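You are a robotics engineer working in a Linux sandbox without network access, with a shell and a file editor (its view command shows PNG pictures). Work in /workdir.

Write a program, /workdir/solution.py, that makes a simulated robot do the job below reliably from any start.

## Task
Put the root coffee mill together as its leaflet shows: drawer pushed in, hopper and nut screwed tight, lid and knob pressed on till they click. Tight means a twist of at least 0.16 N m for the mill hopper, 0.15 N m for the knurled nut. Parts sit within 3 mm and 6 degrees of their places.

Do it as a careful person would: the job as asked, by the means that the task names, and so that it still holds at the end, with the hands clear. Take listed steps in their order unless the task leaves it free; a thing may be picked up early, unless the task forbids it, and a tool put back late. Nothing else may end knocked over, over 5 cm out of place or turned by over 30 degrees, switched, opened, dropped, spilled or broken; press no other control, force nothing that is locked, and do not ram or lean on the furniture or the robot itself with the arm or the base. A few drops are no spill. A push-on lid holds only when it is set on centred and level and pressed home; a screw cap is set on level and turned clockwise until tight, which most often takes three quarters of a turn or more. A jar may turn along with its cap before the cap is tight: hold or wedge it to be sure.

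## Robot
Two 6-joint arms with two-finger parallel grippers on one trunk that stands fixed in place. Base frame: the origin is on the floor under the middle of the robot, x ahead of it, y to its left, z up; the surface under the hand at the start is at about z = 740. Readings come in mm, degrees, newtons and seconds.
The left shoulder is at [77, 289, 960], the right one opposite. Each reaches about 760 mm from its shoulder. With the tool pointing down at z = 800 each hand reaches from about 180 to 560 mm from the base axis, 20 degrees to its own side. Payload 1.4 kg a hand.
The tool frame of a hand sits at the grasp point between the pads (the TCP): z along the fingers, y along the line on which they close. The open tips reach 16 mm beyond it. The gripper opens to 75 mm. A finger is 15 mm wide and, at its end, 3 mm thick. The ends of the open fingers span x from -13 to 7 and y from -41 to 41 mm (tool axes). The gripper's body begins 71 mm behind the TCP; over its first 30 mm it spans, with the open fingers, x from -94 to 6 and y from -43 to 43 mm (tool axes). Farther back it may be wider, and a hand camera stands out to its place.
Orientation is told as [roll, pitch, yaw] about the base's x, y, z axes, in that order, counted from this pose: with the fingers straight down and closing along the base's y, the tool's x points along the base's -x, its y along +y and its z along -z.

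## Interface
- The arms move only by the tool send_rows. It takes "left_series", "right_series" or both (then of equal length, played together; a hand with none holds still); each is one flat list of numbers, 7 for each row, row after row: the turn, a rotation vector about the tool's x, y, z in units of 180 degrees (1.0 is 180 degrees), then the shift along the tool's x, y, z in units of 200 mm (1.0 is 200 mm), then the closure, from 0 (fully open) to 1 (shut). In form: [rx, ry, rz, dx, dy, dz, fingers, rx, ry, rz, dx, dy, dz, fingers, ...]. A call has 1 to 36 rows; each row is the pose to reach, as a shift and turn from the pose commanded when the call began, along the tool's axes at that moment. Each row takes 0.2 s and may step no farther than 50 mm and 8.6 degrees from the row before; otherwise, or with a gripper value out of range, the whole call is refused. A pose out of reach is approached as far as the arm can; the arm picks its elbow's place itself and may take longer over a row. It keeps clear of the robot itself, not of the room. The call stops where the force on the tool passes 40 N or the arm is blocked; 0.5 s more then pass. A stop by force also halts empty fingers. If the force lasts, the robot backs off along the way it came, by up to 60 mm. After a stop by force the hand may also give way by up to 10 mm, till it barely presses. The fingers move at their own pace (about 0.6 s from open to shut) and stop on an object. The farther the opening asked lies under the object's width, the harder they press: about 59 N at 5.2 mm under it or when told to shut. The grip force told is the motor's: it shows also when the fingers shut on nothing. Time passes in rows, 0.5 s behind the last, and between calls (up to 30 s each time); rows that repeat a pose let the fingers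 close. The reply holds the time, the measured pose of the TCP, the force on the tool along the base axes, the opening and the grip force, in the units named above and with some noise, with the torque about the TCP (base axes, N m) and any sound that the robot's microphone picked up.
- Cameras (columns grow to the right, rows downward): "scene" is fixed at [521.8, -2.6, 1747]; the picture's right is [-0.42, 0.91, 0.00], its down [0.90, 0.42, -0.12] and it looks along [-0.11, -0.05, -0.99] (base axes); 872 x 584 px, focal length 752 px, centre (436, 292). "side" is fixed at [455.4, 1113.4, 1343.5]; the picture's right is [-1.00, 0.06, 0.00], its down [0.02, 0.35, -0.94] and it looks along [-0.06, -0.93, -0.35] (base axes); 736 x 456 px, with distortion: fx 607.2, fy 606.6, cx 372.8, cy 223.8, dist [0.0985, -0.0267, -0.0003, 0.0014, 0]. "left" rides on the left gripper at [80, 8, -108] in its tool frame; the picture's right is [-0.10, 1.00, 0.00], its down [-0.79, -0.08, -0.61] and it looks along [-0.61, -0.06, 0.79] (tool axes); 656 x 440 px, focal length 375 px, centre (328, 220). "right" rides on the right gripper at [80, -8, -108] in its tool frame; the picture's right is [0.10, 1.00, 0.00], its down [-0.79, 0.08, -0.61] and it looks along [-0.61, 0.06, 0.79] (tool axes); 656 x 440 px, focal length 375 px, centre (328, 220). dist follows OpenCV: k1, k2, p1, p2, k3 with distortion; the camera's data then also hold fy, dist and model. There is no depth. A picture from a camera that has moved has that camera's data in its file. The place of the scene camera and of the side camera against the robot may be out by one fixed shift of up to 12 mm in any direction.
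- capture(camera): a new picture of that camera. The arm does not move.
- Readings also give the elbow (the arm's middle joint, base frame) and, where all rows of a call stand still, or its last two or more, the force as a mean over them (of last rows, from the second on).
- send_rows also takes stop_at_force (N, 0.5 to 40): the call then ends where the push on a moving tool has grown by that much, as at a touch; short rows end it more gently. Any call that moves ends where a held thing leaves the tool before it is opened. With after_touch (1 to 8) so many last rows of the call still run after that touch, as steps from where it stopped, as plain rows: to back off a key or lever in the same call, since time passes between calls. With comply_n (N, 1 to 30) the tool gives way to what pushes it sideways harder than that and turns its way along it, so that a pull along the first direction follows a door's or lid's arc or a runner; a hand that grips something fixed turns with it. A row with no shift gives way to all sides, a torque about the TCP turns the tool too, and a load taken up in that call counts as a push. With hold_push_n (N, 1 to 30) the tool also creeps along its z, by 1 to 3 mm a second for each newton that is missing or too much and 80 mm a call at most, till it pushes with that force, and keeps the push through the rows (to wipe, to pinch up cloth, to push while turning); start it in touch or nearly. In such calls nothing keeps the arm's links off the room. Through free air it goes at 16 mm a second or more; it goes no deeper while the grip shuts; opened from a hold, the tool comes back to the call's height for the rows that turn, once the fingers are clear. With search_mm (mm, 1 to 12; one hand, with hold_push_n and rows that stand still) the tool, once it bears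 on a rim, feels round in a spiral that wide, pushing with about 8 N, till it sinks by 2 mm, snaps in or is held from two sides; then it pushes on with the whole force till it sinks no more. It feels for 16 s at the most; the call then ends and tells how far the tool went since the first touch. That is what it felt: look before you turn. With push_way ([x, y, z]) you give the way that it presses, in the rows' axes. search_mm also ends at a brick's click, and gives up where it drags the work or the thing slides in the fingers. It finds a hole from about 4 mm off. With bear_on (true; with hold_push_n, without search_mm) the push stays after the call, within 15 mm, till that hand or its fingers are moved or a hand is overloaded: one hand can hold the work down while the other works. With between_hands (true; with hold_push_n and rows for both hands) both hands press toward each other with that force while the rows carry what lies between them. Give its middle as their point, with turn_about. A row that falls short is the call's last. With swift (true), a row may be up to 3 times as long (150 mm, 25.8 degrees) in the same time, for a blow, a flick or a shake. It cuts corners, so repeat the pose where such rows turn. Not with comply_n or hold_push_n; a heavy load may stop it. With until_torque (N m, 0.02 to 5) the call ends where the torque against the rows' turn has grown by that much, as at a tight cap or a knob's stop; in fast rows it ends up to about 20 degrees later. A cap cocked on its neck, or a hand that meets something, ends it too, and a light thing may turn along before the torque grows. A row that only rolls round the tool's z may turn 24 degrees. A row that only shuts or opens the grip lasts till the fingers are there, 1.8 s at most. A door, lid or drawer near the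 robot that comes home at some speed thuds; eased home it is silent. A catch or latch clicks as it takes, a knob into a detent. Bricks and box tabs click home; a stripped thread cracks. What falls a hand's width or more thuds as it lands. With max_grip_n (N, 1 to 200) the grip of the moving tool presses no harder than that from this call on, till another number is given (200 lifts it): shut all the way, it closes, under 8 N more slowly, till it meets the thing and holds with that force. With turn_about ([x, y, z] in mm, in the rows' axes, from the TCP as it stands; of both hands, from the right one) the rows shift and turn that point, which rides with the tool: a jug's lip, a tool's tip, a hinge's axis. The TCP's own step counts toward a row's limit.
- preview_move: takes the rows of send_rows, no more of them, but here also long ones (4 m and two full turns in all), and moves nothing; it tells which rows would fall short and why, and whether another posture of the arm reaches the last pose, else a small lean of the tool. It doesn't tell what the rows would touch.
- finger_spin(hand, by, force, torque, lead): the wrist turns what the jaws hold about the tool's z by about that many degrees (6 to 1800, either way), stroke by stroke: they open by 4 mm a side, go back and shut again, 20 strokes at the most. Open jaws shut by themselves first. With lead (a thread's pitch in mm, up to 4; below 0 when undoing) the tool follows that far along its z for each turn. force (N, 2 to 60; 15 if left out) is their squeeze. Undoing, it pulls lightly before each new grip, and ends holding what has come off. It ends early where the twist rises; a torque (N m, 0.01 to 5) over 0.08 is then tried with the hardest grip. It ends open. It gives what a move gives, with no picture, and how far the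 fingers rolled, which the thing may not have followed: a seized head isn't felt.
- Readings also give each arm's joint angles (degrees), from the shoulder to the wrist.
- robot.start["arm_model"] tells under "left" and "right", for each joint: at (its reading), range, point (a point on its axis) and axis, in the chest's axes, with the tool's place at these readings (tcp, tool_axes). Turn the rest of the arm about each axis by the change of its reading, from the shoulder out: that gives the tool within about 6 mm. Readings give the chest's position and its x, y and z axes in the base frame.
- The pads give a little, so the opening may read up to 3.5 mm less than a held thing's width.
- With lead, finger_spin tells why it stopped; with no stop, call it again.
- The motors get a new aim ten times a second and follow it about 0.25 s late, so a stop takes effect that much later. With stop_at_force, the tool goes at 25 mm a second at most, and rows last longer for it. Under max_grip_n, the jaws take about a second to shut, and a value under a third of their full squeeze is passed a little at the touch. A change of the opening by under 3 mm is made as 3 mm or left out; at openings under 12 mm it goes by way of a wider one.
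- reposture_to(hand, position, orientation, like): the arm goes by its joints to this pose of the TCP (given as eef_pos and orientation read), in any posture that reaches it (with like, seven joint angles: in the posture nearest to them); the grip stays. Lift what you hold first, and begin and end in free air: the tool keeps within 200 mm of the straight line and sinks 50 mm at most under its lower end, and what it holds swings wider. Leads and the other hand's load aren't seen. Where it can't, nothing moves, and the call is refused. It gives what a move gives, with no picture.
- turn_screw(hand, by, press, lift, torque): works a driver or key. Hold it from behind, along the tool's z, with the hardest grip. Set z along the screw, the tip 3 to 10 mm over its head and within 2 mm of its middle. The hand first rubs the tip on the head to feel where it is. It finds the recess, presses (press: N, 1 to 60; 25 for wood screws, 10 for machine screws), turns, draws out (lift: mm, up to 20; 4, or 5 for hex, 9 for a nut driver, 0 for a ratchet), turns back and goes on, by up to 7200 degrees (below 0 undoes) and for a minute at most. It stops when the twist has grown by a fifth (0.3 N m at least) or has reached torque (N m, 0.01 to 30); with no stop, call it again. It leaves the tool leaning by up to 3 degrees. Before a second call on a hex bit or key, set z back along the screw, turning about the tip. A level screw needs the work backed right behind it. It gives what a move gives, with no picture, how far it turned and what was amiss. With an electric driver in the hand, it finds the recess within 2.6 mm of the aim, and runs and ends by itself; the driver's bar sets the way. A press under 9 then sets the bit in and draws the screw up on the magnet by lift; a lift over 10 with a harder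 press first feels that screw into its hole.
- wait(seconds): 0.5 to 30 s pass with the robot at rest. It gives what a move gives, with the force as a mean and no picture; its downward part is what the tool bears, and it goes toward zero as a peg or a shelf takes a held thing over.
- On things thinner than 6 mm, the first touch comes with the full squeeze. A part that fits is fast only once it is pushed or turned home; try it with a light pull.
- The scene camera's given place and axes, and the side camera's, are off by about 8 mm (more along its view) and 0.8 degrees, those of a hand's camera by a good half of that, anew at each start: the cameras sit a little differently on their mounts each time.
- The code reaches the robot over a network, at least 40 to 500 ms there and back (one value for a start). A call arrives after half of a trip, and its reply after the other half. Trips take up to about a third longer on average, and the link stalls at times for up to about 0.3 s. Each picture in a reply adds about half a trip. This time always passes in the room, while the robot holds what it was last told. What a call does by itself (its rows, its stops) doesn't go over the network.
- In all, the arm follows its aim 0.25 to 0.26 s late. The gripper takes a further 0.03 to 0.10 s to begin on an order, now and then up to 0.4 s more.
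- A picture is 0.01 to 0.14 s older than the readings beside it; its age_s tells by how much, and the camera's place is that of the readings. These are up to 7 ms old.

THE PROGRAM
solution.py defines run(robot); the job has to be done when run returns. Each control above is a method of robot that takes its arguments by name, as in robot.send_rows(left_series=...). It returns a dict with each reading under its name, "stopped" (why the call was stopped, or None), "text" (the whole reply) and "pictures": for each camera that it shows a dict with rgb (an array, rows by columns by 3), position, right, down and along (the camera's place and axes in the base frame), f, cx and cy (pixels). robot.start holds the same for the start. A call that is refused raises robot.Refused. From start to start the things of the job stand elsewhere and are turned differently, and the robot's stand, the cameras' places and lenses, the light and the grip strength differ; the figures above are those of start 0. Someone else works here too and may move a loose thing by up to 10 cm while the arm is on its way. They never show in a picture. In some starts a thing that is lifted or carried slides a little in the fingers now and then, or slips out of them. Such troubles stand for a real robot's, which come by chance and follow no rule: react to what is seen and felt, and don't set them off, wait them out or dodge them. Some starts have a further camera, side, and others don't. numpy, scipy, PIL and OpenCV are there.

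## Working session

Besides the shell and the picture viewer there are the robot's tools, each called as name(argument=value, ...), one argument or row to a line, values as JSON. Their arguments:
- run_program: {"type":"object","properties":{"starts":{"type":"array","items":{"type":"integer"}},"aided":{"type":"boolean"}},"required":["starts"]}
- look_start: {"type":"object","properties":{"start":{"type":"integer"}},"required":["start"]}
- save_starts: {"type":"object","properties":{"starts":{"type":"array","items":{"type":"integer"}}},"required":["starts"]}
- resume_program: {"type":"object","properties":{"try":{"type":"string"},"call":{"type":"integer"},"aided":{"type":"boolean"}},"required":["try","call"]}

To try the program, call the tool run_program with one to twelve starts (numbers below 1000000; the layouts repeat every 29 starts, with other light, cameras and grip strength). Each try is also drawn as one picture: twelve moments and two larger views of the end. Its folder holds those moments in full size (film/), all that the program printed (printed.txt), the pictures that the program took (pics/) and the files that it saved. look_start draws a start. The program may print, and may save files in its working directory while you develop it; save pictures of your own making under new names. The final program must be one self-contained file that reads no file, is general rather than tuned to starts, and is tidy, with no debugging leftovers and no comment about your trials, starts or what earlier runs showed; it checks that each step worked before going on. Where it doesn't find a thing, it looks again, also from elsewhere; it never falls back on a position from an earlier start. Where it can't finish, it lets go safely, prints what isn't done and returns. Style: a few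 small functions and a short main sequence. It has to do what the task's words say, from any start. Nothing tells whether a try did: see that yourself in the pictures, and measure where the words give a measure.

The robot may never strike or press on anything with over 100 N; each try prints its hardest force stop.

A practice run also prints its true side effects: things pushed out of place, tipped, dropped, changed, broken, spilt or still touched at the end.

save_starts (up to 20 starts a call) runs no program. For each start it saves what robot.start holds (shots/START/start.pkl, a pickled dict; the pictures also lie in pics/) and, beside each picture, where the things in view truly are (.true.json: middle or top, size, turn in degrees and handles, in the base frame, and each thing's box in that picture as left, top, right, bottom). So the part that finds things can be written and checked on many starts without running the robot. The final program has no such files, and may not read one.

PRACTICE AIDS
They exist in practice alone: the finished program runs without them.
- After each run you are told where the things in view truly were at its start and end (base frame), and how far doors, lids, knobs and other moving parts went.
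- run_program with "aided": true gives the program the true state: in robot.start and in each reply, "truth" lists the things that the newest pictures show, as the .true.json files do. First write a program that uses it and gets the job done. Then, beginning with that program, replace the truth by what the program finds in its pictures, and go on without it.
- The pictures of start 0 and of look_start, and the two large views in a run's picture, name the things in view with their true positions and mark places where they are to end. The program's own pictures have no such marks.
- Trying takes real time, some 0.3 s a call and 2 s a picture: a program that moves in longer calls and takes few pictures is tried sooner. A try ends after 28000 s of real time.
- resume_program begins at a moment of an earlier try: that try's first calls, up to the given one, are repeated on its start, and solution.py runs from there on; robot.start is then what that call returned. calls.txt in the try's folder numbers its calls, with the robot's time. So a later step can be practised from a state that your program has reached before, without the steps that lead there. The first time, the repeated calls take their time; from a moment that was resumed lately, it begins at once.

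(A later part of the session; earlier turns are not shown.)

```bash
cd /workdir && cat src/5_bench.py
```

```text
# ---------------------------------------------------------------- what is where

KEYED = ('drawer', 'crank')    # the other parts are round
PERIOD = {'drawer': 360, 'crank': 360, 'spindle': 90}    # the spindle stands in a square block
MILL_FROM_ABOVE = BODY[:1] + LUGS + BODY[1:]
MILL_BLOCK = [BODY[0], Box('wood', (-50, 50), (-50, 50), (0, 80)), BODY[-1], *LUGS]
CRANK_WALL = [Box('iron', (10, 74), (-6.2, 6.2), (-153, 1)), *SHAPES['crank']]
STANDING, IN_BLOCK = {**SHAPES, 'spindle': BLOCK + [Round('steel', (30, 105), (5, 4))]}, shift(z=2)
# How parts can come to lie, as (roll, dip).
STANCES = {'drawer': [(0, 0), (90, 0), (180, 0), (-90, 0), (0, -90)], 'crank': [(0, 0), (90, 0), (180, 13), (-90, 0)],
           'spindle': [(0, 0), (0, 95), (0, 78)], 'spacer': [(0, 0), (0, 90)],
           'burr': [(0, 0), (0, 90), (0, 180)], 'hopper': [(0, 0), (0, 90), (0, 180)]}
# Where the parts belong, in the mill's frame.
HOMES = {'drawer': shift(19, 0, 11.2), 'spindle': shift(z=64.2), 'burr': shift(z=80), 'hopper': shift(z=80),
         'lid': shift(z=125), 'spacer': shift(z=142.7), 'crank': upright(0, 0, 152.8, 90), 'nut': shift(z=161),
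         'knob': shift(0, PIN, 160.5)}


def yaws(period=360, step=15):
    return spin('z', np.arange(0, period or 1, step))


def stances(name):
    """All ways in which a part can lie on the table."""
    turns = []
    for roll, dip in STANCES.get(name, [(0, dip) for dip in range(0, 181, 30)]):
        count = 18 if name in KEYED or name == 'spindle' and dip else max(1, round(14 * np.sin(np.radians(dip))))
        turns.append(yaws(360, 360 / count) @ spin('x', roll) @ spin('y', dip))
    return np.concatenate(turns)


def tumbling(name, pose, place, turn):
    """Freedom of a part that may tip over on the table, in its own axes."""
    follow = np.eye(6)
    follow[:3] = np.c_[pose[:3, :3].T, -np.radians(np.cross(np.eye(3), middle_of(SHAPES[name]))).T]
    return follow @ spread(place, place, place / 3, turn, turn, turn if name in KEYED else 0.01) @ follow.T


def on_table(name, pose, place, turn):
    """Freedom of a part on the table."""
    if stands(pose):
        return spread(place, place, 0.2, 0.1, 0.1, turn if name in PERIOD else 0.01)
    return tumbling(name, pose, place, turn)


def centre(name, pose):
    return apply(pose, [middle_of(SHAPES[name])])[0]


def table_room(poses, hand):
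    """Spare room under the hand at these TCP poses; the fingertips may touch the table."""
    local, needed = hand
    return (poses[..., 2, :3] @ local.T + poses[..., 2, 3:] - TABLE - needed)[..., local[:, 2] < 0].min(-1)


def teeth(view, pose, others):
    """Evidence that the burr's teeth show at the top of this pose and not at its bottom, from -2 to 2."""
    evidence, angle = 0, np.linspace(0, 2 * np.pi, 144, endpoint=False)
    for sign, z in ((1, 15.6), (-1, 0)):
        rings = np.array([apply(pose, circle(radius, z, count=144)[:, :3]) for radius in (13, 14, 15)])
        facing = sign * pose[:3, 2] @ (view.pose[:3, 3] - pose[:3, 3]) / norm(view.pose[:3, 3] - pose[:3, 3])
        if facing > 0.25 and (view.sees(rings[1]) & ~hidden(rings[1], view.pose[:3, 3], others)).mean() > 0.5:
            light = np.log(view.sample(view.rgb.mean(2), view.pixels(rings)) + 10)
            ripple = abs(light @ np.exp(1j * TEETH * angle)).max() / 72
            evidence += sign * np.clip(ripple / 0.14 - 1, -1, 1)
    return evidence


def rank(name, view, options, others, turn, touched):
    """Fits a part on the table from each (score, pose, ...); gives (score, pose, support), best first.

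    A part that the hands have not touched most likely stands.
    """
    shape, ranked = SHAPES[name], []
    for score, pose, *_ in options:
        found = fit(view, shape, likeness(view, shape, pose, 14)[1], tumbling(name, pose, 3, turn), others)
        middle = centre(name, found.pose)
        level = centre(name, resting(shape, middle, found.pose))[2]
        pose = resting(shape, view.on_level(view.pixels(middle[None]), level)[0], found.pose)
        score += (found.support - 0.22) * found.count * (1 if not stands(pose) else 1.1 if touched else 2.5)
        score += 40 * teeth(view, found.pose, others) if name == 'burr' else 0
        ranked.append((score, pose, found.support))
    return sorted(ranked, key=first, reverse=True)


def likely_stances(name, view, place):
    """(score, pose) for the ways in which a part may lie at a place: those that match its colours, and the level ones."""
    shape = SHAPES[name]
    matches = sorted((likeness(view, shape, pose, 10) for pose in resting(shape, place, stances(name))), key=first)
    return [(0, pose) for k, (_, pose) in enumerate(matches[::-1]) if k < 24 or name not in KEYED and abs(pose[2, 2]) > 0.99]


def holds_spindle(view, block):
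    freedom = spread(0.7, 0.7, 0.5, 0.7, 0.7, 0.1)
    return fit(view, SHAPES['spindle'], block @ IN_BLOCK, freedom, [(BLOCK, block)]).support > 0.22


def find_mill(views):
    """Its drawer side is the one toward the robot."""
    for view in views:
        for score, mill in search(view, MILL_FROM_ABOVE, (480, 0), 560, yaws(180))[:1]:
            if score > 0.3:
                return mill if mill[:2, 0] @ mill[:2, 3] < 0 else mill @ spin('z', 180)
    raise Trouble('the mill was not found')


def find_leaflet(view, mill):
    """The big bright sheet that leans back behind the mill."""
    light = cv2.GaussianBlur(np.log(view.rgb.mean(2) + 6), (0, 0), 1)
    bright = (light > np.median(light[view.colours()['table'] > 0.8]) + 0.35).astype(np.float32)
    bright = cv2.GaussianBlur(bright, (0, 0), 3) - 0.4
    sheet = np.array([(0, y, z) for y in range(-200, 201, 25) for z in range(10, 320, 30)])
    border = np.array([(0, y, -14) for y in range(-200, 201, 10)]
                      + [(0, y, z) for y in (-224, 224) for z in range(10, 320, 15)])
    best = mill @ shift(-200)
    for step, count in ((20, 12), (5, 3)):
        offsets = step * np.arange(-count, count + 1)
        x, y, yaw = (grid.ravel() for grid in np.meshgrid(offsets, offsets, step * np.arange(-4, 5) / 4))
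        poses = best @ shift(x, y) @ spin('z', yaw)
        inside, outside = (view.sample(bright, view.pixels(apply(poses @ LEAFLET_LEAN, points))).mean(1)
                           for points in (sheet, border))
        best = poses[np.argmax(inside - 0.5 * outside)]
    return best @ LEAFLET_LEAN


class Bench:
    """Poses of the mill, of its parts and of what stands around them. Doubtful parts have to be sought."""

    def __init__(self, overview, mill):
        self.overview, self.mill, self.leaflet, self.trunk = overview, mill, find_leaflet(overview, mill), TRUNK_POSE
        self.loose, self.fitted, self.block, self.guard = {}, {}, None, None
        self.doubtful, self.touched = set(SHAPES), set()
        self.survey(SHAPES)
        self.still = cv2.dilate(self.claimed(overview), np.ones((15, 15))) == 0    # pixels that never showed a part

    def put(self, name, pose):
        """Notes a part on the table; a standing spindle is in its block."""
        self.loose[name] = upright(*pose[:2, 3], yaw=yaw_of(pose)) if stands(pose) else pose
        if name == 'spindle' and stands(pose):
            self.block, self.loose[name] = self.loose[name], self.loose[name] @ IN_BLOCK
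        self.doubtful.discard(name)

    def stayed(self, name, before):
        """Whether a loose part still has about this pose. One that has moved may also have tipped over."""
        moved = difference(self.loose[name], before)
        if norm(moved[:3]) > 12 and name != 'spindle':
            self.doubtful.add(name)
        return norm(moved[:3]) <= 12 and abs(wrap(moved[5], PERIOD.get(name, 360))) < 15

    def home(self, name):
        """Where a part belongs now: the crank follows the spindle's square, and the knob the crank's pin."""
        home = self.mill @ HOMES[name]
        if name == 'crank' and 'spindle' in self.fitted:
            return upright(*home[:3, 3], yaw_of(self.fitted['spindle']))
        if name == 'knob' and 'crank' in self.fitted:
            return upright(*apply(self.fitted['crank'], [(PIN, 0, 22)])[0, :2], home[2, 3])
        return home

    def things(self, without=()):
        """(shape, pose) of everything that is known, by name."""
        things = {name: (SHAPES[name], pose) for name, pose in {**self.loose, **self.fitted}.items()}
        things.update(mill=(BODY + LUGS, self.mill), leaflet=(LEAFLET, self.leaflet), trunk=(TRUNK, self.trunk))
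        if self.block is not None:
            things['block'] = BLOCK, self.block
        if self.guard is not None:
            things['guard'] = SHUT_HAND, self.guard.pose
        return {name: thing for name, thing in things.items() if name not in without}

    def assembly(self, names):
        """The mill with these fitted parts as one shape."""
        return BODY + [Placed(SHAPES[name], inv(self.mill) @ self.fitted[name]) for name in names]

    def about_axis(self, angle):
        """A turn about the spindle."""
        return self.mill @ spin('z', angle) @ inv(self.mill)

    def distances(self, points, without=()):
        """Each thing's name with how far the points are from it; what lies under an overhang counts as solid."""
        flat = points.reshape(-1, 3)
        for name, (shape, pose) in self.things(without).items():
            shape = MILL_BLOCK if name == 'mill' else CRANK_WALL if name == 'crank' and name in self.fitted else shape
            corners = apply(pose, corners_of(shape))
            near = np.flatnonzero(flat[:, 2] < corners[:, 2].max() + 44)
            near = near[((flat[near] > corners.min(0) - 44) & (flat[near] < corners.max(0) + 44)).all(1)]
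            local, distance = apply(inv(pose), flat[near]), np.full(len(flat), 60.0)
            distance[near] = np.min([distance[near]] + [solid.distance(local) for solid in shape], 0)
            yield name, distance.reshape(points.shape[:-1])

    def room(self, poses, hand, without=()):
        """Spare room between the hand at these TCP poses and each thing."""
        room = {name: (distance - hand[1]).min(-1) for name, distance in self.distances(apply(poses, hand[0]), without)}
        return {**room, 'table': table_room(poses, hand)}

    def bare_spots(self):
        """Places on the table, the radius that is bare at each, and how far each is from its edge or foreign things."""
        view, steps = self.overview, np.arange(-400, 401, 4.0)
        grid = np.dstack([*np.meshgrid(self.mill[0, 3] + steps, self.mill[1, 3] + steps), np.full((201, 201), TABLE)])
        table = view.colours()['table'] > 0.4

        def radius(image, speck):
            area = view.sample(image.astype(np.uint8), view.pixels(grid))
            area = np.pad(cv2.morphologyEx(area, cv2.MORPH_CLOSE, np.ones((speck, speck))), 1)
            return 4 * cv2.distanceTransform(area, cv2.DIST_L2, 3)[1:-1:6, 1:-1:6].ravel()

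        return grid[::6, ::6].reshape(-1, 3), radius(table, 3), radius(table | ~self.still, 7)

    def claimed(self, view, without=()):
        """The pixels of the things whose place is sure."""
        image = np.zeros_like(view.blind)
        for shape, pose in self.things([*without, *self.doubtful, 'trunk', 'leaflet']).values():
            paint(view, shape, pose, image)
        return image

    def standing(self, view, name, near, radius):
        """Scores and poses of a doubtful part as it may stand in a view."""
        claimed = self.claimed(view, ['block'] * (name == 'spindle'))
        return search(view, STANDING[name], near, radius, yaws(PERIOD.get(name)), claimed)

    def survey(self, names):
        """Looks for these doubtful parts standing on the table; the likeliest finds claim their pixels first."""
        view = self.overview
        claimed = self.claimed(view, ['block'] * ('spindle' in names))
        finds = [(*find, name) for name in names for find in self.standing(view, name, self.mill[:2, 3], 440)]
        for score, pose, name in sorted(finds, key=first, reverse=True):
            drawn = silhouette(view, STANDING[name], pose)
            if score > 0.45 and name in self.doubtful and (claimed[drawn] > 0).mean() < 0.4:
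                claimed |= drawn
                self.put(name, pose)

    def update(self, view):
        """Takes in a new scene picture, and looks anew for the parts whose pixels have changed."""
        changed, self.overview = view.changes(self.overview), view
        self.still &= cv2.dilate(cv2.erode(changed.astype(np.uint8), np.ones((3, 3))), np.ones((13, 13))) == 0
        drawn = {name: silhouette(view, SHAPES[name], pose) for name, pose in self.loose.items()}
        moved = {name: pose for name, pose in self.loose.items()
                 if name not in self.doubtful and changed[drawn[name]].sum() > 0.2 * drawn[name].sum()}
        self.doubtful.update(moved)
        self.survey([name for name in moved if stands(moved[name])])
        for name, before in moved.items():
            self.stayed(name, before)

    def is_free(self, places):
        """Whether no thing whose place is sure takes up these places."""
        return np.all([distance > (20 if thing == 'trunk' else 0)
                       for thing, distance in self.distances(places, self.doubtful)], 0)

    def is_hidden(self, places):
        """Whether the scene camera has no clear view of these places."""
        view, points = self.overview, (places[:, None] + circle(8, 0, count=4)[:, :3]).reshape(-1, 3)
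        things = [*self.things(self.doubtful).values(), (PARKED_ARMS, self.trunk)]
        return (hidden(points, view.pose[:3, 3], things) | ~view.sees(points)).reshape(-1, 4).any(1)

    def has_changed(self, places):
        """Whether the scene camera has ever seen a part or a change at these places."""
        return self.overview.sample(self.still.astype(np.uint8), self.overview.pixels(places), outside=1)[:, 0] == 0

    def sightings(self, view, name, near, radius):
        """Up to two poses in which a view may show a doubtful part. One that never fell may be anywhere, but it stands."""
        touched, found = name in self.touched, {}
        finds = [] if touched else self.standing(view, name, near, radius)
        if touched or name != 'spindle':
            claimed = self.claimed(view) | (self.still if view is self.overview else 0)
            finds += search(view, SHAPES[name], near, radius, stances(name), claimed)
        for score, pose in sorted(finds, key=first, reverse=True):
            place = centre(name, pose)[None]
            likely = self.is_hidden(place) if touched else stands(pose)
            least = 0.2 if self.has_changed(place) else 0.3 if likely else 0.5 if stands(pose) else 1
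            if score > least and self.is_free(place) and all(norm(place - other) > 15 for other in found):
                found[tuple(place[0])] = pose
        return list(found.values())[:2]

    def hiding_places(self, near):
        """Free places around the mill, first those that the scene camera cannot see, and those near a point."""
        steps = np.arange(-320, 321, 20)
        places = apply(self.mill, [(x, y, 8) for x in steps for y in steps if np.hypot(x, y) < 330])
        places = places[self.is_free(places) & (places[:, 0] > 220)]
        return places[np.argsort(norm(places - near, axis=1) - 150 * self.is_hidden(places))]
```

```bash
cd /workdir && cat src/6_plan.py
```

```text
# ---------------------------------------------------------------- choosing grips and ways

# Leans of the hand as (pitch about its closing line, tilt of that line).
LEANS = np.array([(pitch, 0) for pitch in np.arange(-30, 61, 7.5)])
FINE_LEANS = np.array([(pitch, tilt) for pitch in np.arange(-35, 63, 2.5) for tilt in (-12, 0, 12)])
HOOK_LEANS = np.array([(pitch, tilt) for pitch in np.arange(-30, 63, 2.5) for tilt in range(-36, 37, 12)])
TIPPINGS = np.array([spin('x', roll) @ spin('y', dip) for roll in range(-45, 46, 15) for dip in range(-115, 116, 5)])
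RELEASES = (-64, 66, 18), (-54, 60, 9), (-36, 60, 1), (-26, 46, 1), (-16, 36, 1)    # the hand's pitch from, to; fall
TOPPLING = {'lid': 76, 'burr': 52, 'spacer': 52, 'nut': 48, 'drawer': 45, 'hopper': 40}    # tilts from which parts fall upright
CAPS, FIRST_STROKE = ('hopper', 'nut'), 45
DRAWER_GRIP_STOP = shift(29, 0, 1.8)    # this far from its home the fingers have to let the drawer go
ARRIVAL = {'spindle': 100, 'knob': 194}    # heights at which parts arrive over their homes, if not over the spindle
OVER_SPINDLE = 184
FINGERTIP = shift(-8, 0, 13)
IN_THE_WAY, DETOUR = 8.0, 2.5
WARINESS = {'trunk': 12, 'leaflet': -5}    # more or less room than usual


@dataclass(frozen=True)
class Hold:
    """Where the fingertips take a part: height over its base, width there, place along its x, and headings."""
    tip: float
    width: float
    x: float = 0.0
    headings: tuple = (0,)
    fits: bool = True    # whether the part can be fitted with this hold, or only moved
    cost: float = 0.0
    aside: float = 0.0    # how far one finger sweeps the part to the hand's middle

    @property
    def opening(self):
        return self.width and min(self.width + 14 + 2 * abs(self.aside), 75)

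    def tools(self, leans):
        """TCP poses in the part's frame, for each lean toward each heading."""
        pitch, tilt = np.repeat(leans, len(self.headings), 0).T
        tip = self.tip + self.width / 2 * abs(np.sin(np.radians(tilt)))
        corner = np.where(pitch < -10, -8.5, 6), 0, np.where(pitch < -10, 13.5, 16)
        ahead = np.where(pitch < -10, -3, 5 - pitch / 9)
        return (shift(self.x, 0, tip) @ spin('z', np.tile(self.headings, len(leans))) @ shift(y=self.aside)
                @ spin('x', tilt) @ shift(-ahead) @ spin('y', -pitch) @ DOWN @ inv(shift(*corner)))


HOLDS = {'drawer': [Hold(10, 58, 28.7, (180,)), Hold(10, 58, 28.7, cost=2), Hold(25.5, 6, 28.7, (90, 270)),
                    Hold(18, 4, -47, (90, 270), False), Hold(16, 50, -33, (0, 180), False)],
         'spindle': [Hold(55, 12)], 'burr': [Hold(7, 38)], 'hopper': [Hold(22, 58), Hold(35, 58, fits=False)],
         'lid': [Hold(10.5, 26)], 'spacer': [Hold(1.5, 22)], 'nut': [Hold(3.5, 25)], 'knob': [Hold(11, 24)],
         'crank': [Hold(1, 20, 0, (0, 180)), Hold(9.5, 6, 65.5, (90, 270), False)]}
SWEEPS = {'burr': 11, 'lid': 17, 'spacer': 18, 'nut': 18, 'knob': 14}    # for parts in a tight corner
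HOOKS = {'burr': 10, 'hopper': 42, 'lid': 14, 'spacer': 5.5}    # heights at which shut fingertips catch in a ring
WAISTS = {'drawer': slice(4), 'spindle': slice(2, 3), 'crank': slice(4, 5)}    # solids to take when they lie


def grips(name, pose, leans):
    """Holds with their TCP poses in the part's frame. A part that lies is taken across its level axes, or a bit askew."""
    if stands(pose):
        sweeps = [replace(HOLDS[name][0], fits=False, cost=9, aside=sign * SWEEPS[name])
                  for sign in (-1, 1) if name in SWEEPS]
        return [(hold, hold.tools(leans)) for hold in HOLDS[name] + sweeps]
    found, waist = [], SHAPES[name][WAISTS.get(name, slice(None))]
    on_its_head = name not in KEYED and tilt_of(pose) > 165
    for skew, axis in product((0,) if on_its_head else (0, 22, 45, 67, 90), (1, 2)):
        frame = inv(pose) @ upright(*apply(pose, [middle_of(waist)])[0, :2], yaw=bearing(pose[:3, axis]) - 90)
        _, across, up = apply(inv(frame), corners_of(waist)).T
        stout = skew < 30 or np.ptp(apply(inv(frame @ spin('z', skew)), corners_of(waist))[:, 1]) < np.ptp(across) + 7
        if stout and abs(pose[2, axis]) < 0.35 and np.ptp(corners_of(SHAPES[name])[:, axis]) < 62:
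            headings = tuple(range(0, 360, 15) if on_its_head else {-skew, skew, 180 - skew, 180 + skew})
            tip = max(up.mean() - 6, up.max() - 25, 1.5)
            hold = Hold(tip, np.ptp(across), 0, headings, name == 'spindle' and not skew, min(skew / 3, 14 + skew / 30))
            found.append((hold, frame @ hold.tools(leans[leans[:, 1] == 0])))
    return found


def twins(name, step=15):
    """The turns that leave a standing part as it was."""
    return yaws(None if name in KEYED else 360, step)


@dataclass
class Carry:
    """A way to take a part and put it down: the TCP pose in the part's frame, and the part's goal."""
    cost: float = np.inf
    name: str = ''
    arm: Arm = None
    hold: Hold = None
    tool: np.ndarray = None
    goal: np.ndarray = None
    fits: bool = False    # whether the goal is on the mill


@dataclass
class Stroke:
    """A way to turn a cap: the TCP pose in the frame of its home where a stroke begins, and the angle."""
    cost: float
    arm: Arm
    tool: np.ndarray
    angle: float
    stop: np.ndarray = None    # the other hand's TCP pose, if it has to stop the crank


def cheapest(options):
    return min(options, key=lambda option: option.cost, default=Carry())


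class Planner:
    """Rates grips and ways by the arms' reach and the room around the hand."""

    def __init__(self, bench, arms):
        self.bench, self.arms = bench, arms

    def nearest_arm(self, place):
        return min(self.arms, key=lambda arm: norm(place[:2] - SHOULDER[arm.side][:2]))

    def room(self, arm, poses, hand, without=()):
        """Spare room between each thing and the hand with its TCP at these poses, and around the arm behind it."""
        limb = arm.limb_points(arm.joints_for(poses))
        around = np.min([distance.min(-1) for _, distance in self.bench.distances(limb, without)], 0) - LIMB_RADIUS
        return {**self.bench.room(poses, hand, without), 'arm': np.where(around > 10, 60, around)}

    def rate(self, arm, poses, gap, way, without):
        """Cost of TCP poses and of a straight way from them."""
        poses = np.array([shift(*share * np.array(way)) @ poses for share in np.linspace(0, 1, int(norm(way) / 45) + 2)])
        q = arm.joints_for(poses)
        reach, q = arm.room_to_limits(q).min(0), q[0]
        cost = ((q[..., 4] / 70) ** 2 + (q[..., 5] / 110) ** 2 + 4 * np.maximum(1 - reach / 24, 0) ** 2
                + np.maximum(80 - q[..., 2], 0) / 40 + arm.reluctance(poses[0]) + np.where(reach < 3, np.inf, 0))
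        for thing, room in self.room(arm, poses[:, reach >= 3], hand_points(gap, arm.mount), without).items():
            room = room.min(0) - WARINESS.get(thing, 0)
            cramped = 2 * np.maximum(1 - room / 8, 0) ** 2
            if thing in self.bench.loose and thing != 'spindle':
                cost[reach >= 3] += np.where(room < 0, IN_THE_WAY, cramped)
            else:
                cramped *= (room < 0) | (thing not in self.bench.fitted)
                cost[reach >= 3] += np.where(room < -8, np.inf, cramped + 1.5 * np.maximum(-2 - room, 0) ** 2)
        return cost

    def rate_held(self, name, arm, hold, poses, way=(0, 0, 3)):
        """Cost of holding a part with the TCP at these poses; a steep hand sees and works best."""
        pitch, tilt = np.degrees(np.arcsin(np.clip([-poses[..., 2, 0], poses[..., 2, 1]], -1, 1)))
        return self.rate(arm, poses, hold.opening, way, [name]) + (pitch / 35) ** 2 + (pitch < -1) + (tilt / 24) ** 2

    def seats(self, name):
        """Poses in which a part can be fitted, and the way to where it arrives."""
        home = self.bench.home(name)
        if name == 'drawer':
            return (home @ DRAWER_GRIP_STOP)[None], 60 * home[:3, 0]
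        way = (ARRIVAL.get(name, OVER_SPINDLE) + TABLE - home[2, 3]) * UP
        return home @ (yaws(360, 90) if name == 'crank' else twins(name)), way

    def rate_seating(self, name, arm, hold, tools):
        """For each grip, the cost of its best seat and that seat. A cap is turned at once."""
        seats, way = self.seats(name)
        cost = self.rate_held(name, arm, hold, seats @ tools[:, None], way)
        cost = np.mean([np.roll(cost, turn, 1) for turn in range(FIRST_STROKE // 15 + 1 if name in CAPS else 1)], 0)
        return cost.min(1), seats[cost.argmin(1)]

    def seatings(self, name):
        """For each arm and hold that can fit a standing part: the TCP poses in its frame, and their costs."""
        options = [(arm, hold, hold.tools(LEANS)) for arm in self.arms for hold in HOLDS[name] if hold.fits]
        return [(arm, hold, tools, self.rate_seating(name, arm, hold, tools)[0] + hold.cost) for arm, hold, tools in options]

    def after_detour(self, name):
        """About what fitting a part costs if it is first set down at a handy place."""
        return min(cost.min() for *_, cost in self.seatings(name)) + 2 * DETOUR

    def takings(self, name, leans, step=15):
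        """For each arm and hold, the TCP poses in the part's frame that can take it, and their costs."""
        pose = self.bench.loose[name]
        turns = twins(name, step) if stands(pose) else np.eye(4)[None]
        way = (22 if name == 'spindle' and stands(pose) else 3) * UP
        least = np.inf
        for (hold, tools), arm in product(grips(name, pose, leans), self.arms):
            if hold.cost > 8 and least < hold.cost + 3:
                break
            cost = np.vstack([self.rate_held(name, arm, hold, pose @ turns @ some[:, None], way)
                              for some in np.array_split(tools, len(tools) // 20 + 1)])
            cost += hold.cost + 15 * abs((pose @ tools)[:, 2, 1:2])
            order, least = np.argsort(cost.min(1))[:np.isfinite(cost.min(1)).sum()], min(least, cost.min())
            if len(order):
                yield arm, hold, (turns[cost.argmin(1)] @ tools)[order], cost.min(1)[order]

    def least_taking(self, name, loose, fitted, *fineness):
        """The cost of the best grip on a part if the parts stood like this."""
        bench = copy(self.bench)
        bench.loose, bench.fitted = loose, fitted
        return min((cost[0] for *_, cost in Planner(bench, self.arms).takings(name, *fineness)), default=np.inf)

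    def direct(self, name):
        """The best carry from the table to the seat."""
        best = Carry()
        for arm, hold, tools, taking in self.takings(name, LEANS):
            if hold.fits:
                seating, seats = self.rate_seating(name, arm, hold, tools)
                k = np.argmin(taking + seating)
                best = cheapest([best, Carry(taking[k] + seating[k], name, arm, hold, tools[k], seats[k], True)])
        return best

    def free_spots(self, name, keep_free):
        """Bare places on the table for a part, the handiest first, each with a cost for lying near an edge."""
        bench, shape = self.bench, SHAPES[name]
        size = norm(corners_of(shape) - middle_of(shape), axis=1).max()
        spots, bare, inland = bench.bare_spots()
        around = spots[:, None] + circle(size, 5, count=8)[:, :3]
        room = np.min([distance.min(1) for _, distance in bench.distances(around, [name])], 0)
        free = norm(spots[:, None, :2] - keep_free[:, :2], axis=2).min(1, initial=1e3)
        margin = 8 if stands(bench.loose[name]) else 28
        good = (bare > size + margin) & (room > margin + 8) & (free > size + 15)
        spots, risks = spots[good], np.interp(inland[good], (40, 130), (3.5, 0))
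        reach = np.min([norm(spots[:, :2] - SHOULDER[arm.side][:2], axis=1) for arm in self.arms], 0)
        order = np.argsort(abs(reach - 380) + 0.5 * norm(spots - bench.loose[name][:3, 3], axis=1) + 20 * risks)
        return [(spots[k], risks[k]) for k in order[::len(order) // 50 + 1]]

    def rate_later(self, name, poses, seatings):
        """Cost of the way to the seat from where a part would stand, turned in each of the yaws."""
        costs = [self.rate_held(name, arm, hold, poses @ tools[cost < 30, None], 3 * UP) + cost[cost < 30, None]
                 for arm, hold, tools, cost in seatings]
        return np.vstack(costs).min(0 if name in KEYED else None, initial=30)

    def rate_lying(self, name, poses):
        """A guess of the work that is left with a part let go like this: it is best taken leaning toward its foot."""
        hands = shift_by(poses[..., :3, 3]) @ spin('z', bearing(poses[..., :2, 2])) @ spin('y', 30) @ DOWN
        reach, tilt = np.max([arm.room_to_limits(arm.joints_for(hands)) for arm in self.arms], 0), tilt_of(poses)
        lying = (tilt > TOPPLING.get(name, 25)) * (8 + np.clip(6 - reach / 5, 0, 10))
        return lying + np.interp(tilt, (0, 86, 98, 180), (0, 17, 32, 48))

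    def tipped(self, name, arm, hold, tools):
        """For each grip, the turns in which the hand can let a part go, as it lies or nearer upright, and how far it falls."""
        pose = self.bench.loose[name]
        if stands(pose):
            return np.tile(np.eye(4), (len(tools), 1, 1, 1)), np.zeros((len(tools), 1))
        turns = TIPPINGS @ (spin('z', 90 - bearing((pose @ tools)[:, :2, 1])) @ pose)[:, None]
        hands = resting(SHAPES[name], (0, 0), turns) @ tools[:, None]
        pitch = np.degrees(np.arctan2(-hands[..., 2, 0], -hands[..., 2, 2]))
        falls = np.maximum(3 - table_room(hands, hand_points(hold.opening, arm.mount)), 0) * (tilt_of(TIPPINGS) > 1)
        cost = tilt_of(turns) + np.degrees(np.arcsin(abs(TIPPINGS[:, 2, 1]))) / 2 + falls / 2
        picks = [(cost + 999 * ((pitch < low) | (pitch > high) | (falls > most))).argmin(1) for low, high, most in RELEASES]
        picks = np.c_[(np.full(len(tools), tilt_of(TIPPINGS).argmin()), *picks * (name != 'spindle'))]
        return tuple(options[np.arange(len(tools))[:, None], picks] for options in (turns, falls))

    def aside(self, name, keep_free):
        """The best carry to a bare spot, counting the later way from there to the seat."""
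        shape, lies, best, takings = SHAPES[name], not stands(self.bench.loose[name]), Carry(), []
        for arm, hold, tools, cost in self.takings(name, FINE_LEANS, 4):
            some = slice(None, None, len(tools) // 16 + 1) if lies else slice(12)
            takings.append((arm, hold, tools[some], cost[some], *self.tipped(name, arm, hold, tools[some])))
        seatings = [] if lies else self.seatings(name)
        for count, (spot, risk) in enumerate(self.free_spots(name, keep_free) if takings else ()):
            later = 0 if lies else self.rate_later(name, resting(shape, spot, yaws()), seatings)
            for arm, hold, tools, taking, turns, falls in takings:
                goals = shift(z=falls[..., None]) @ resting(shape, spot, yaws() @ turns[:, :, None])
                cost = (taking[:, None, None] + self.rate_held(name, arm, hold, goals @ tools[:, None, None])
                        + DETOUR + risk + later + lies * self.rate_lying(name, goals) + falls[..., None] / 6)
                k = np.unravel_index(cost.argmin(), cost.shape)
                best = cheapest([best, Carry(cost[k], name, arm, hold, tools[k[0]], goals[k])])
            if count > 10 and best.cost < count:
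                break
        return cheapest([best, *self.drags(name)]) if best.cost > 35 and name in HOOKS and not lies else best

    def drags(self, name):
        """Ways to draw a ring out of a corner, with the shut fingertips in its hole."""
        bench, pose, hold = self.bench, self.bench.loose[name], Hold(HOOKS[name], 0)
        every = np.vstack(twins(name, 4) @ hold.tools(HOOK_LEANS)[:, None])
        for arm in self.arms:
            cost = np.hstack([self.rate(arm, pose @ some, 0, 3 * UP, [name]) for some in np.array_split(every, 20)])
            tools = every[cost.argsort()[:30]]
            for way in circle(50, 0, count=16)[:, :3]:
                cost, goal = self.rate(arm, pose @ tools, 0, way, [name]), shift_by(way) @ pose
                swept = apply(shift_by(np.outer((0.5, 1), way)) @ pose, corners_of(SHAPES[name]))
                if cost.min() < 60 and all(room.min() > 2 for _, room in bench.distances(swept, [name])):
                    later = self.least_taking(name, {**bench.loose, name: goal}, bench.fitted, FINE_LEANS, 8)
                    yield Carry(cost.min() + min(later, 40) + 4 * DETOUR, name, arm, hold, tools[cost.argmin()], goal)

    def blockers(self, carry):
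        """The loose parts in the way of a carry, and the points near the table that it needs free."""
        bench, hand = self.bench, hand_points(carry.hold.opening, carry.arm.mount)
        way = self.seats(carry.name)[1] if carry.fits else 3 * UP
        poses = np.array([bench.loose[carry.name], carry.goal, shift(*way / 2) @ carry.goal, shift(*way) @ carry.goal])
        room, points = bench.room(poses @ carry.tool, hand), np.vstack(apply(poses @ carry.tool, hand[0]))
        return {thing for thing in bench.loose if room[thing].min() < 0}, points[points[:, 2] < TABLE + 60]

    def hemmed_in(self, name):
        """Whether a loose part will be hard to take once the mill is built up, and harder than now."""
        bench, earlier = self.bench, list(HOMES)[:min(list(HOMES).index(name), 6)]
        later = {name: bench.loose[name]}, {thing: bench.home(thing) for thing in earlier}
        now = {thing: bench.loose[thing] for thing in (name, 'spindle')}, bench.fitted
        if name == 'spindle' or name in bench.doubtful or self.least_taking(name, *later, LEANS) < 7:
            return False
        later, now = (self.least_taking(name, *parts, FINE_LEANS, 4) for parts in (later, now))
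        return later > max(now + 1, 7)

    def next_carry(self, name):
        """What to move next so that a part gets to its seat: the part itself, or what is in its way."""
        bench, keep_free = self.bench, np.zeros((0, 3))
        if name == 'drawer':
            keep_free = apply(bench.mill, [(x, y, 12) for x in range(55, 170, 10) for y in range(-30, 31, 10)])
        in_front = {thing for thing, room in bench.distances(keep_free) if thing in bench.loose and (room < 8).any()}
        early = next(filter(self.hemmed_in, list(bench.loose)), None) if name == 'spindle' else None
        carry, waiting = self.aside(early, keep_free) if early else self.direct(name), [early or name]
        if carry.cost > self.after_detour(name) and not early and not (name == 'spindle' and stands(bench.loose[name])):
            carry = cheapest([carry, self.aside(name, keep_free)])
        while carry.cost < np.inf:
            blockers, points = self.blockers(carry)
            blockers = (blockers | (in_front if carry.fits else set())) - {'spindle', *waiting}
            if not blockers:
                return carry
            waiting.append(min(blockers))
            keep_free = np.vstack([keep_free, points])
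            carry = self.aside(waiting[-1], keep_free)
        raise Trouble(f'there is no way to take the {waiting[-1]}')

    def regrip(self, name):
        """The best way to take hold of a part again that sits on the mill."""
        pose = self.bench.fitted[name]
        goals, hold = upright(*pose[:3, 3], yaw_of(pose)) @ twins(name), HOLDS[name][0]
        tools, options = hold.tools(LEANS), []
        for arm in self.arms:
            cost = self.rate_held(name, arm, hold, goals @ tools[:, None], 25 * UP)
            tool, goal = np.unravel_index(cost.argmin(), cost.shape)
            options.append(Carry(cost.min(), name, arm, hold, tools[tool], goals[goal], True))
        if cheapest(options).cost == np.inf:
            raise Trouble(f'there is no way to take the {name} again')
        return cheapest(options)

    def drawer_push(self):
        """The arm and the TCP pose with which open fingers touch the shut drawer: its front, or sideways its knob."""
        mill = self.bench.mill
        pitch, turn = (grid.ravel() for grid in np.meshgrid(range(30, 61, 5), (0, -15, 15)))
        tools, extra = [upright(50.5, 0, 30, 180 + turn) @ spin('y', -pitch) @ DOWN @ inv(FINGERTIP)], [abs(turn) / 5]
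        for sign in (-1, 1):
            pitch = np.arange(0, 41, 5)
            hand = spin('z', 90 * sign) @ spin('y', -pitch) @ DOWN @ shift(5, -20.5 * sign, -1)
            tools.append(shift(67.5, 0, 29) @ spin('y', 13) @ hand)
            extra.append(2 + pitch / 20)
        tools, extra = mill @ np.vstack(tools), np.hstack(extra)
        cost = np.array([self.rate(arm, tools, 30, 45 * mill[:3, 0], ['drawer']) + extra for arm in self.arms])
        if cost.min() == np.inf:
            raise Trouble('there is no way to push the drawer')
        arm, tool = np.unravel_index(cost.argmin(), cost.shape)
        return self.arms[arm], tools[tool]

    def rate_turning(self, name):
        """TCP poses in the frame of a cap's home by lean and heading, and their cost for each arm."""
        hold = HOLDS[name][0]
        tools = yaws() @ hold.tools(LEANS[LEANS[:, 0] >= 0])[:, None]
        poses = self.bench.home(name) @ tools
        return tools, np.array([self.rate_held(name, arm, hold, poses, 20 * UP) for arm in self.arms])

    def widest_stroke(self, tools, cost, stop=None):
        steps = np.arange(2, 9)
        along = np.array([np.roll(cost, step, -1) for step in range(steps[-1] + 1)])
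        total = np.array([(along[:step + 1].mean(0) + along[:step + 1].max(0)) / 2 + 30 / step for step in steps])
        step, arm, lean, heading = np.unravel_index(total.argmin(), total.shape)
        return Stroke(total.min(), self.arms[arm], tools[lean, heading], 15 * steps[step], stop)

    def stroke(self, name):
        stroke = self.widest_stroke(*self.rate_turning(name))
        if stroke.cost == np.inf:
            raise Trouble(f'there is no way to turn the {name}')
        return stroke

    def crank_stop(self):
        """A stroke for the nut with the other hand's shut fingers in the crank's way, but not in the camera's."""
        bench, (tools, turning) = self.bench, self.rate_turning('nut')
        place, turn, pitch = (grid.ravel() for grid in np.meshgrid(range(0, 360, 12), (-25, 0, 25), (60, 72, 84)))
        places = upright(*bench.fitted['crank'][:3, 3], yaw_of(bench.fitted['crank']) + place)
        stops = [places @ upright(60, aside, 13, 180 + turn) @ spin('y', -pitch) @ DOWN for aside in (10, -20)]
        costs = np.array([self.rate(arm, stops[0], 0, 30 * UP, ['crank']) + abs(turn) / 15 for arm in self.arms])
        costs[:, abs(wrap(place + 9)) < 30] = np.inf
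        points, needed = hand_points(HOLDS['nut'][0].opening, self.arms[0].mount)
        sight = line(points[-1], (0, 0, 10), 20)[:, :3]
        points, needed = apply(bench.home('nut') @ tools, np.vstack([points, sight])), np.r_[needed, 0 * sight[:, 0]]
        best = Stroke(np.inf, None, None, 0)
        for other, stop in np.argwhere(costs < 7):
            local = np.vstack([apply(inv(poses[stop]), points.reshape(-1, 3)) for poses in stops])
            distance = np.min([solid.distance(local) for solid in SHUT_HAND], 0).reshape(2, *points.shape[:3])
            room = (distance - needed).min((0, 3))
            cost = turning + costs[other, stop] + np.where(room < 8, np.inf, 4 * np.maximum(1 - room / 26, 0))
            cost[other] = np.inf
            best = cheapest([best, self.widest_stroke(tools, cost, stops[0][stop])])
        if best.cost == np.inf:
            raise Trouble('there is no way to hold the crank')
        return best

    def handy_crank_direction(self):
        """The direction of the crank, from the leaflet's, in which the knob is best pressed on."""
        bench, crank, costs = self.bench, self.bench.fitted['crank'], {}
        for angle in range(-180, 180, 15):
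            bench.fitted['crank'] = bench.about_axis(angle) @ bench.mill @ HOMES['crank']
            costs[angle] = min(self.direct('knob').cost, self.after_detour('knob')) + abs(angle) / 150
        bench.fitted['crank'] = crank
        return min(costs, key=costs.get)

    def headroom(self, arm, pose, least):
        """How high the hand has to be over a pose to stay well clear of the mill from there on up."""
        heights, bench = least + np.arange(0, 120, 10), self.bench
        room = bench.room(shift(z=heights) @ pose, hand_points(arm.gap, arm.mount))
        cramped = np.min([room[thing] for thing in ('mill', *bench.fitted)], 0) < 12
        return heights[cramped].max(initial=least - 10) + 10

    def route(self, arm, goal, load):
        """Joint path up, across and down to a pose, as low as leaves room for an arm that trails below it."""
        hand, ends, best = hand_points(arm.gap, arm.mount, load), (arm.pose, goal), (-np.inf, None)
        for level, elbow in product(max(end[2, 3] for end in ends) + np.arange(0, 281, 20), (38, 0)):
            up, down = (arm.raised(end, np.linspace(0, level - end[2, 3], 6), elbow) for end in ends)
            path = np.vstack([up[1:-1], np.linspace(up[-1], down[-1], 30), down[-2::-1]])
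            poses = arm.pose_at(np.vstack([arm.q, path]))
            gone = np.r_[0, np.cumsum(step_sizes(poses) @ (1, 2))]
            ramps = 0.12 * np.array([gone, gone[-1] - gone])
            poses[5:-5, 2, 3] -= np.minimum(ramps.min(0), 18)[5:-5]
            room = np.min([*self.room(arm, poses, hand).values(), apply(poses, hand[0])[..., 2].min(1) - TABLE - 20], 0)
            wanted = np.minimum((room[[0, -1], None] + ramps).min(0), 18)
            best = max(best, ((room - wanted).min(), path), key=first)
            if best[0] > -2:
                break
        return best[1]

    def stopovers(self, arm, goal, load):
        """Low poses on the way to a goal, before and behind the mill, so that a load is high up only near it."""
        poses = arm.pose_at(np.linspace(arm.q, arm.joints_for(goal), 30))
        poses = shift(z=TABLE + 50 - apply(poses, load)[..., 2].min(1)) @ poses
        room = self.room(arm, poses, hand_points(arm.gap, arm.mount, load))
        at_mill = np.min([room[thing] for thing in ('mill', *self.bench.fitted)], 0) < 35
        free = (np.min([*room.values()], 0) > 22) & (arm.room_to_limits(arm.joints_for(poses)) > 5)
        stops = []
        for way in (slice(None), slice(None, None, -1)) if at_mill.any() else ():
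            low = poses[way][free[way] & (np.cumsum(at_mill[way]) == 0)]
            stops += [pose for pose in low[-1:] if norm((pose - poses[way][0])[:2, 3]) > 50]
        return stops

    def viewpoint(self, arm, target, distance, without=(), side=0):
        """The steepest pose from which the hand camera has a free view of a point, turned by about side."""
        heading = bearing(target - SHOULDER[arm.side])
        turn, pitch, far = (grid.ravel() for grid in np.meshgrid(range(-60, 61, 15), range(-20, 60, 5), (1, 1.3, 1.6)))
        poses = spin('z', heading + turn) @ spin('y', -pitch) @ DOWN
        aimed = apply(poses @ arm.mount, far[:, None, None] * distance * np.array([0, -0.2, 1]))[:, 0]
        poses = shift_by(target - aimed) @ poses
        room = np.min([*self.room(arm, poses, hand_points(arm.gap, arm.mount)).values()], 0)
        q = arm.joints_for(poses)
        good = (room > 22) & (arm.room_to_limits(q) > 5) & (poses[:, 2, 3] > TABLE + 70)
        cost = abs(pitch) / 30 + abs(turn - side) / 30 + 2 * far + np.maximum(50 - q[:, 2], 0) / 15
        wary = 22 + 1.5 * np.sqrt(np.trace(arm.doubt_of(shift_by(target))[:3, :3]))
        cost += arm.reluctance(poses) + 10 * np.maximum(1 - room / wary, 0)
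        around = target + circle(15, 0, count=8)[:, :3]
        covered = [hidden(around, eye, self.bench.things(without).values()).mean()
                   for eye in (poses[good] @ arm.mount)[:, :3, 3]]
        if not covered:
            raise OutOfReach(f'the {arm.side} hand cannot look there')
        return poses[good][np.argmin(cost[good] + 8 * np.array(covered))]
```

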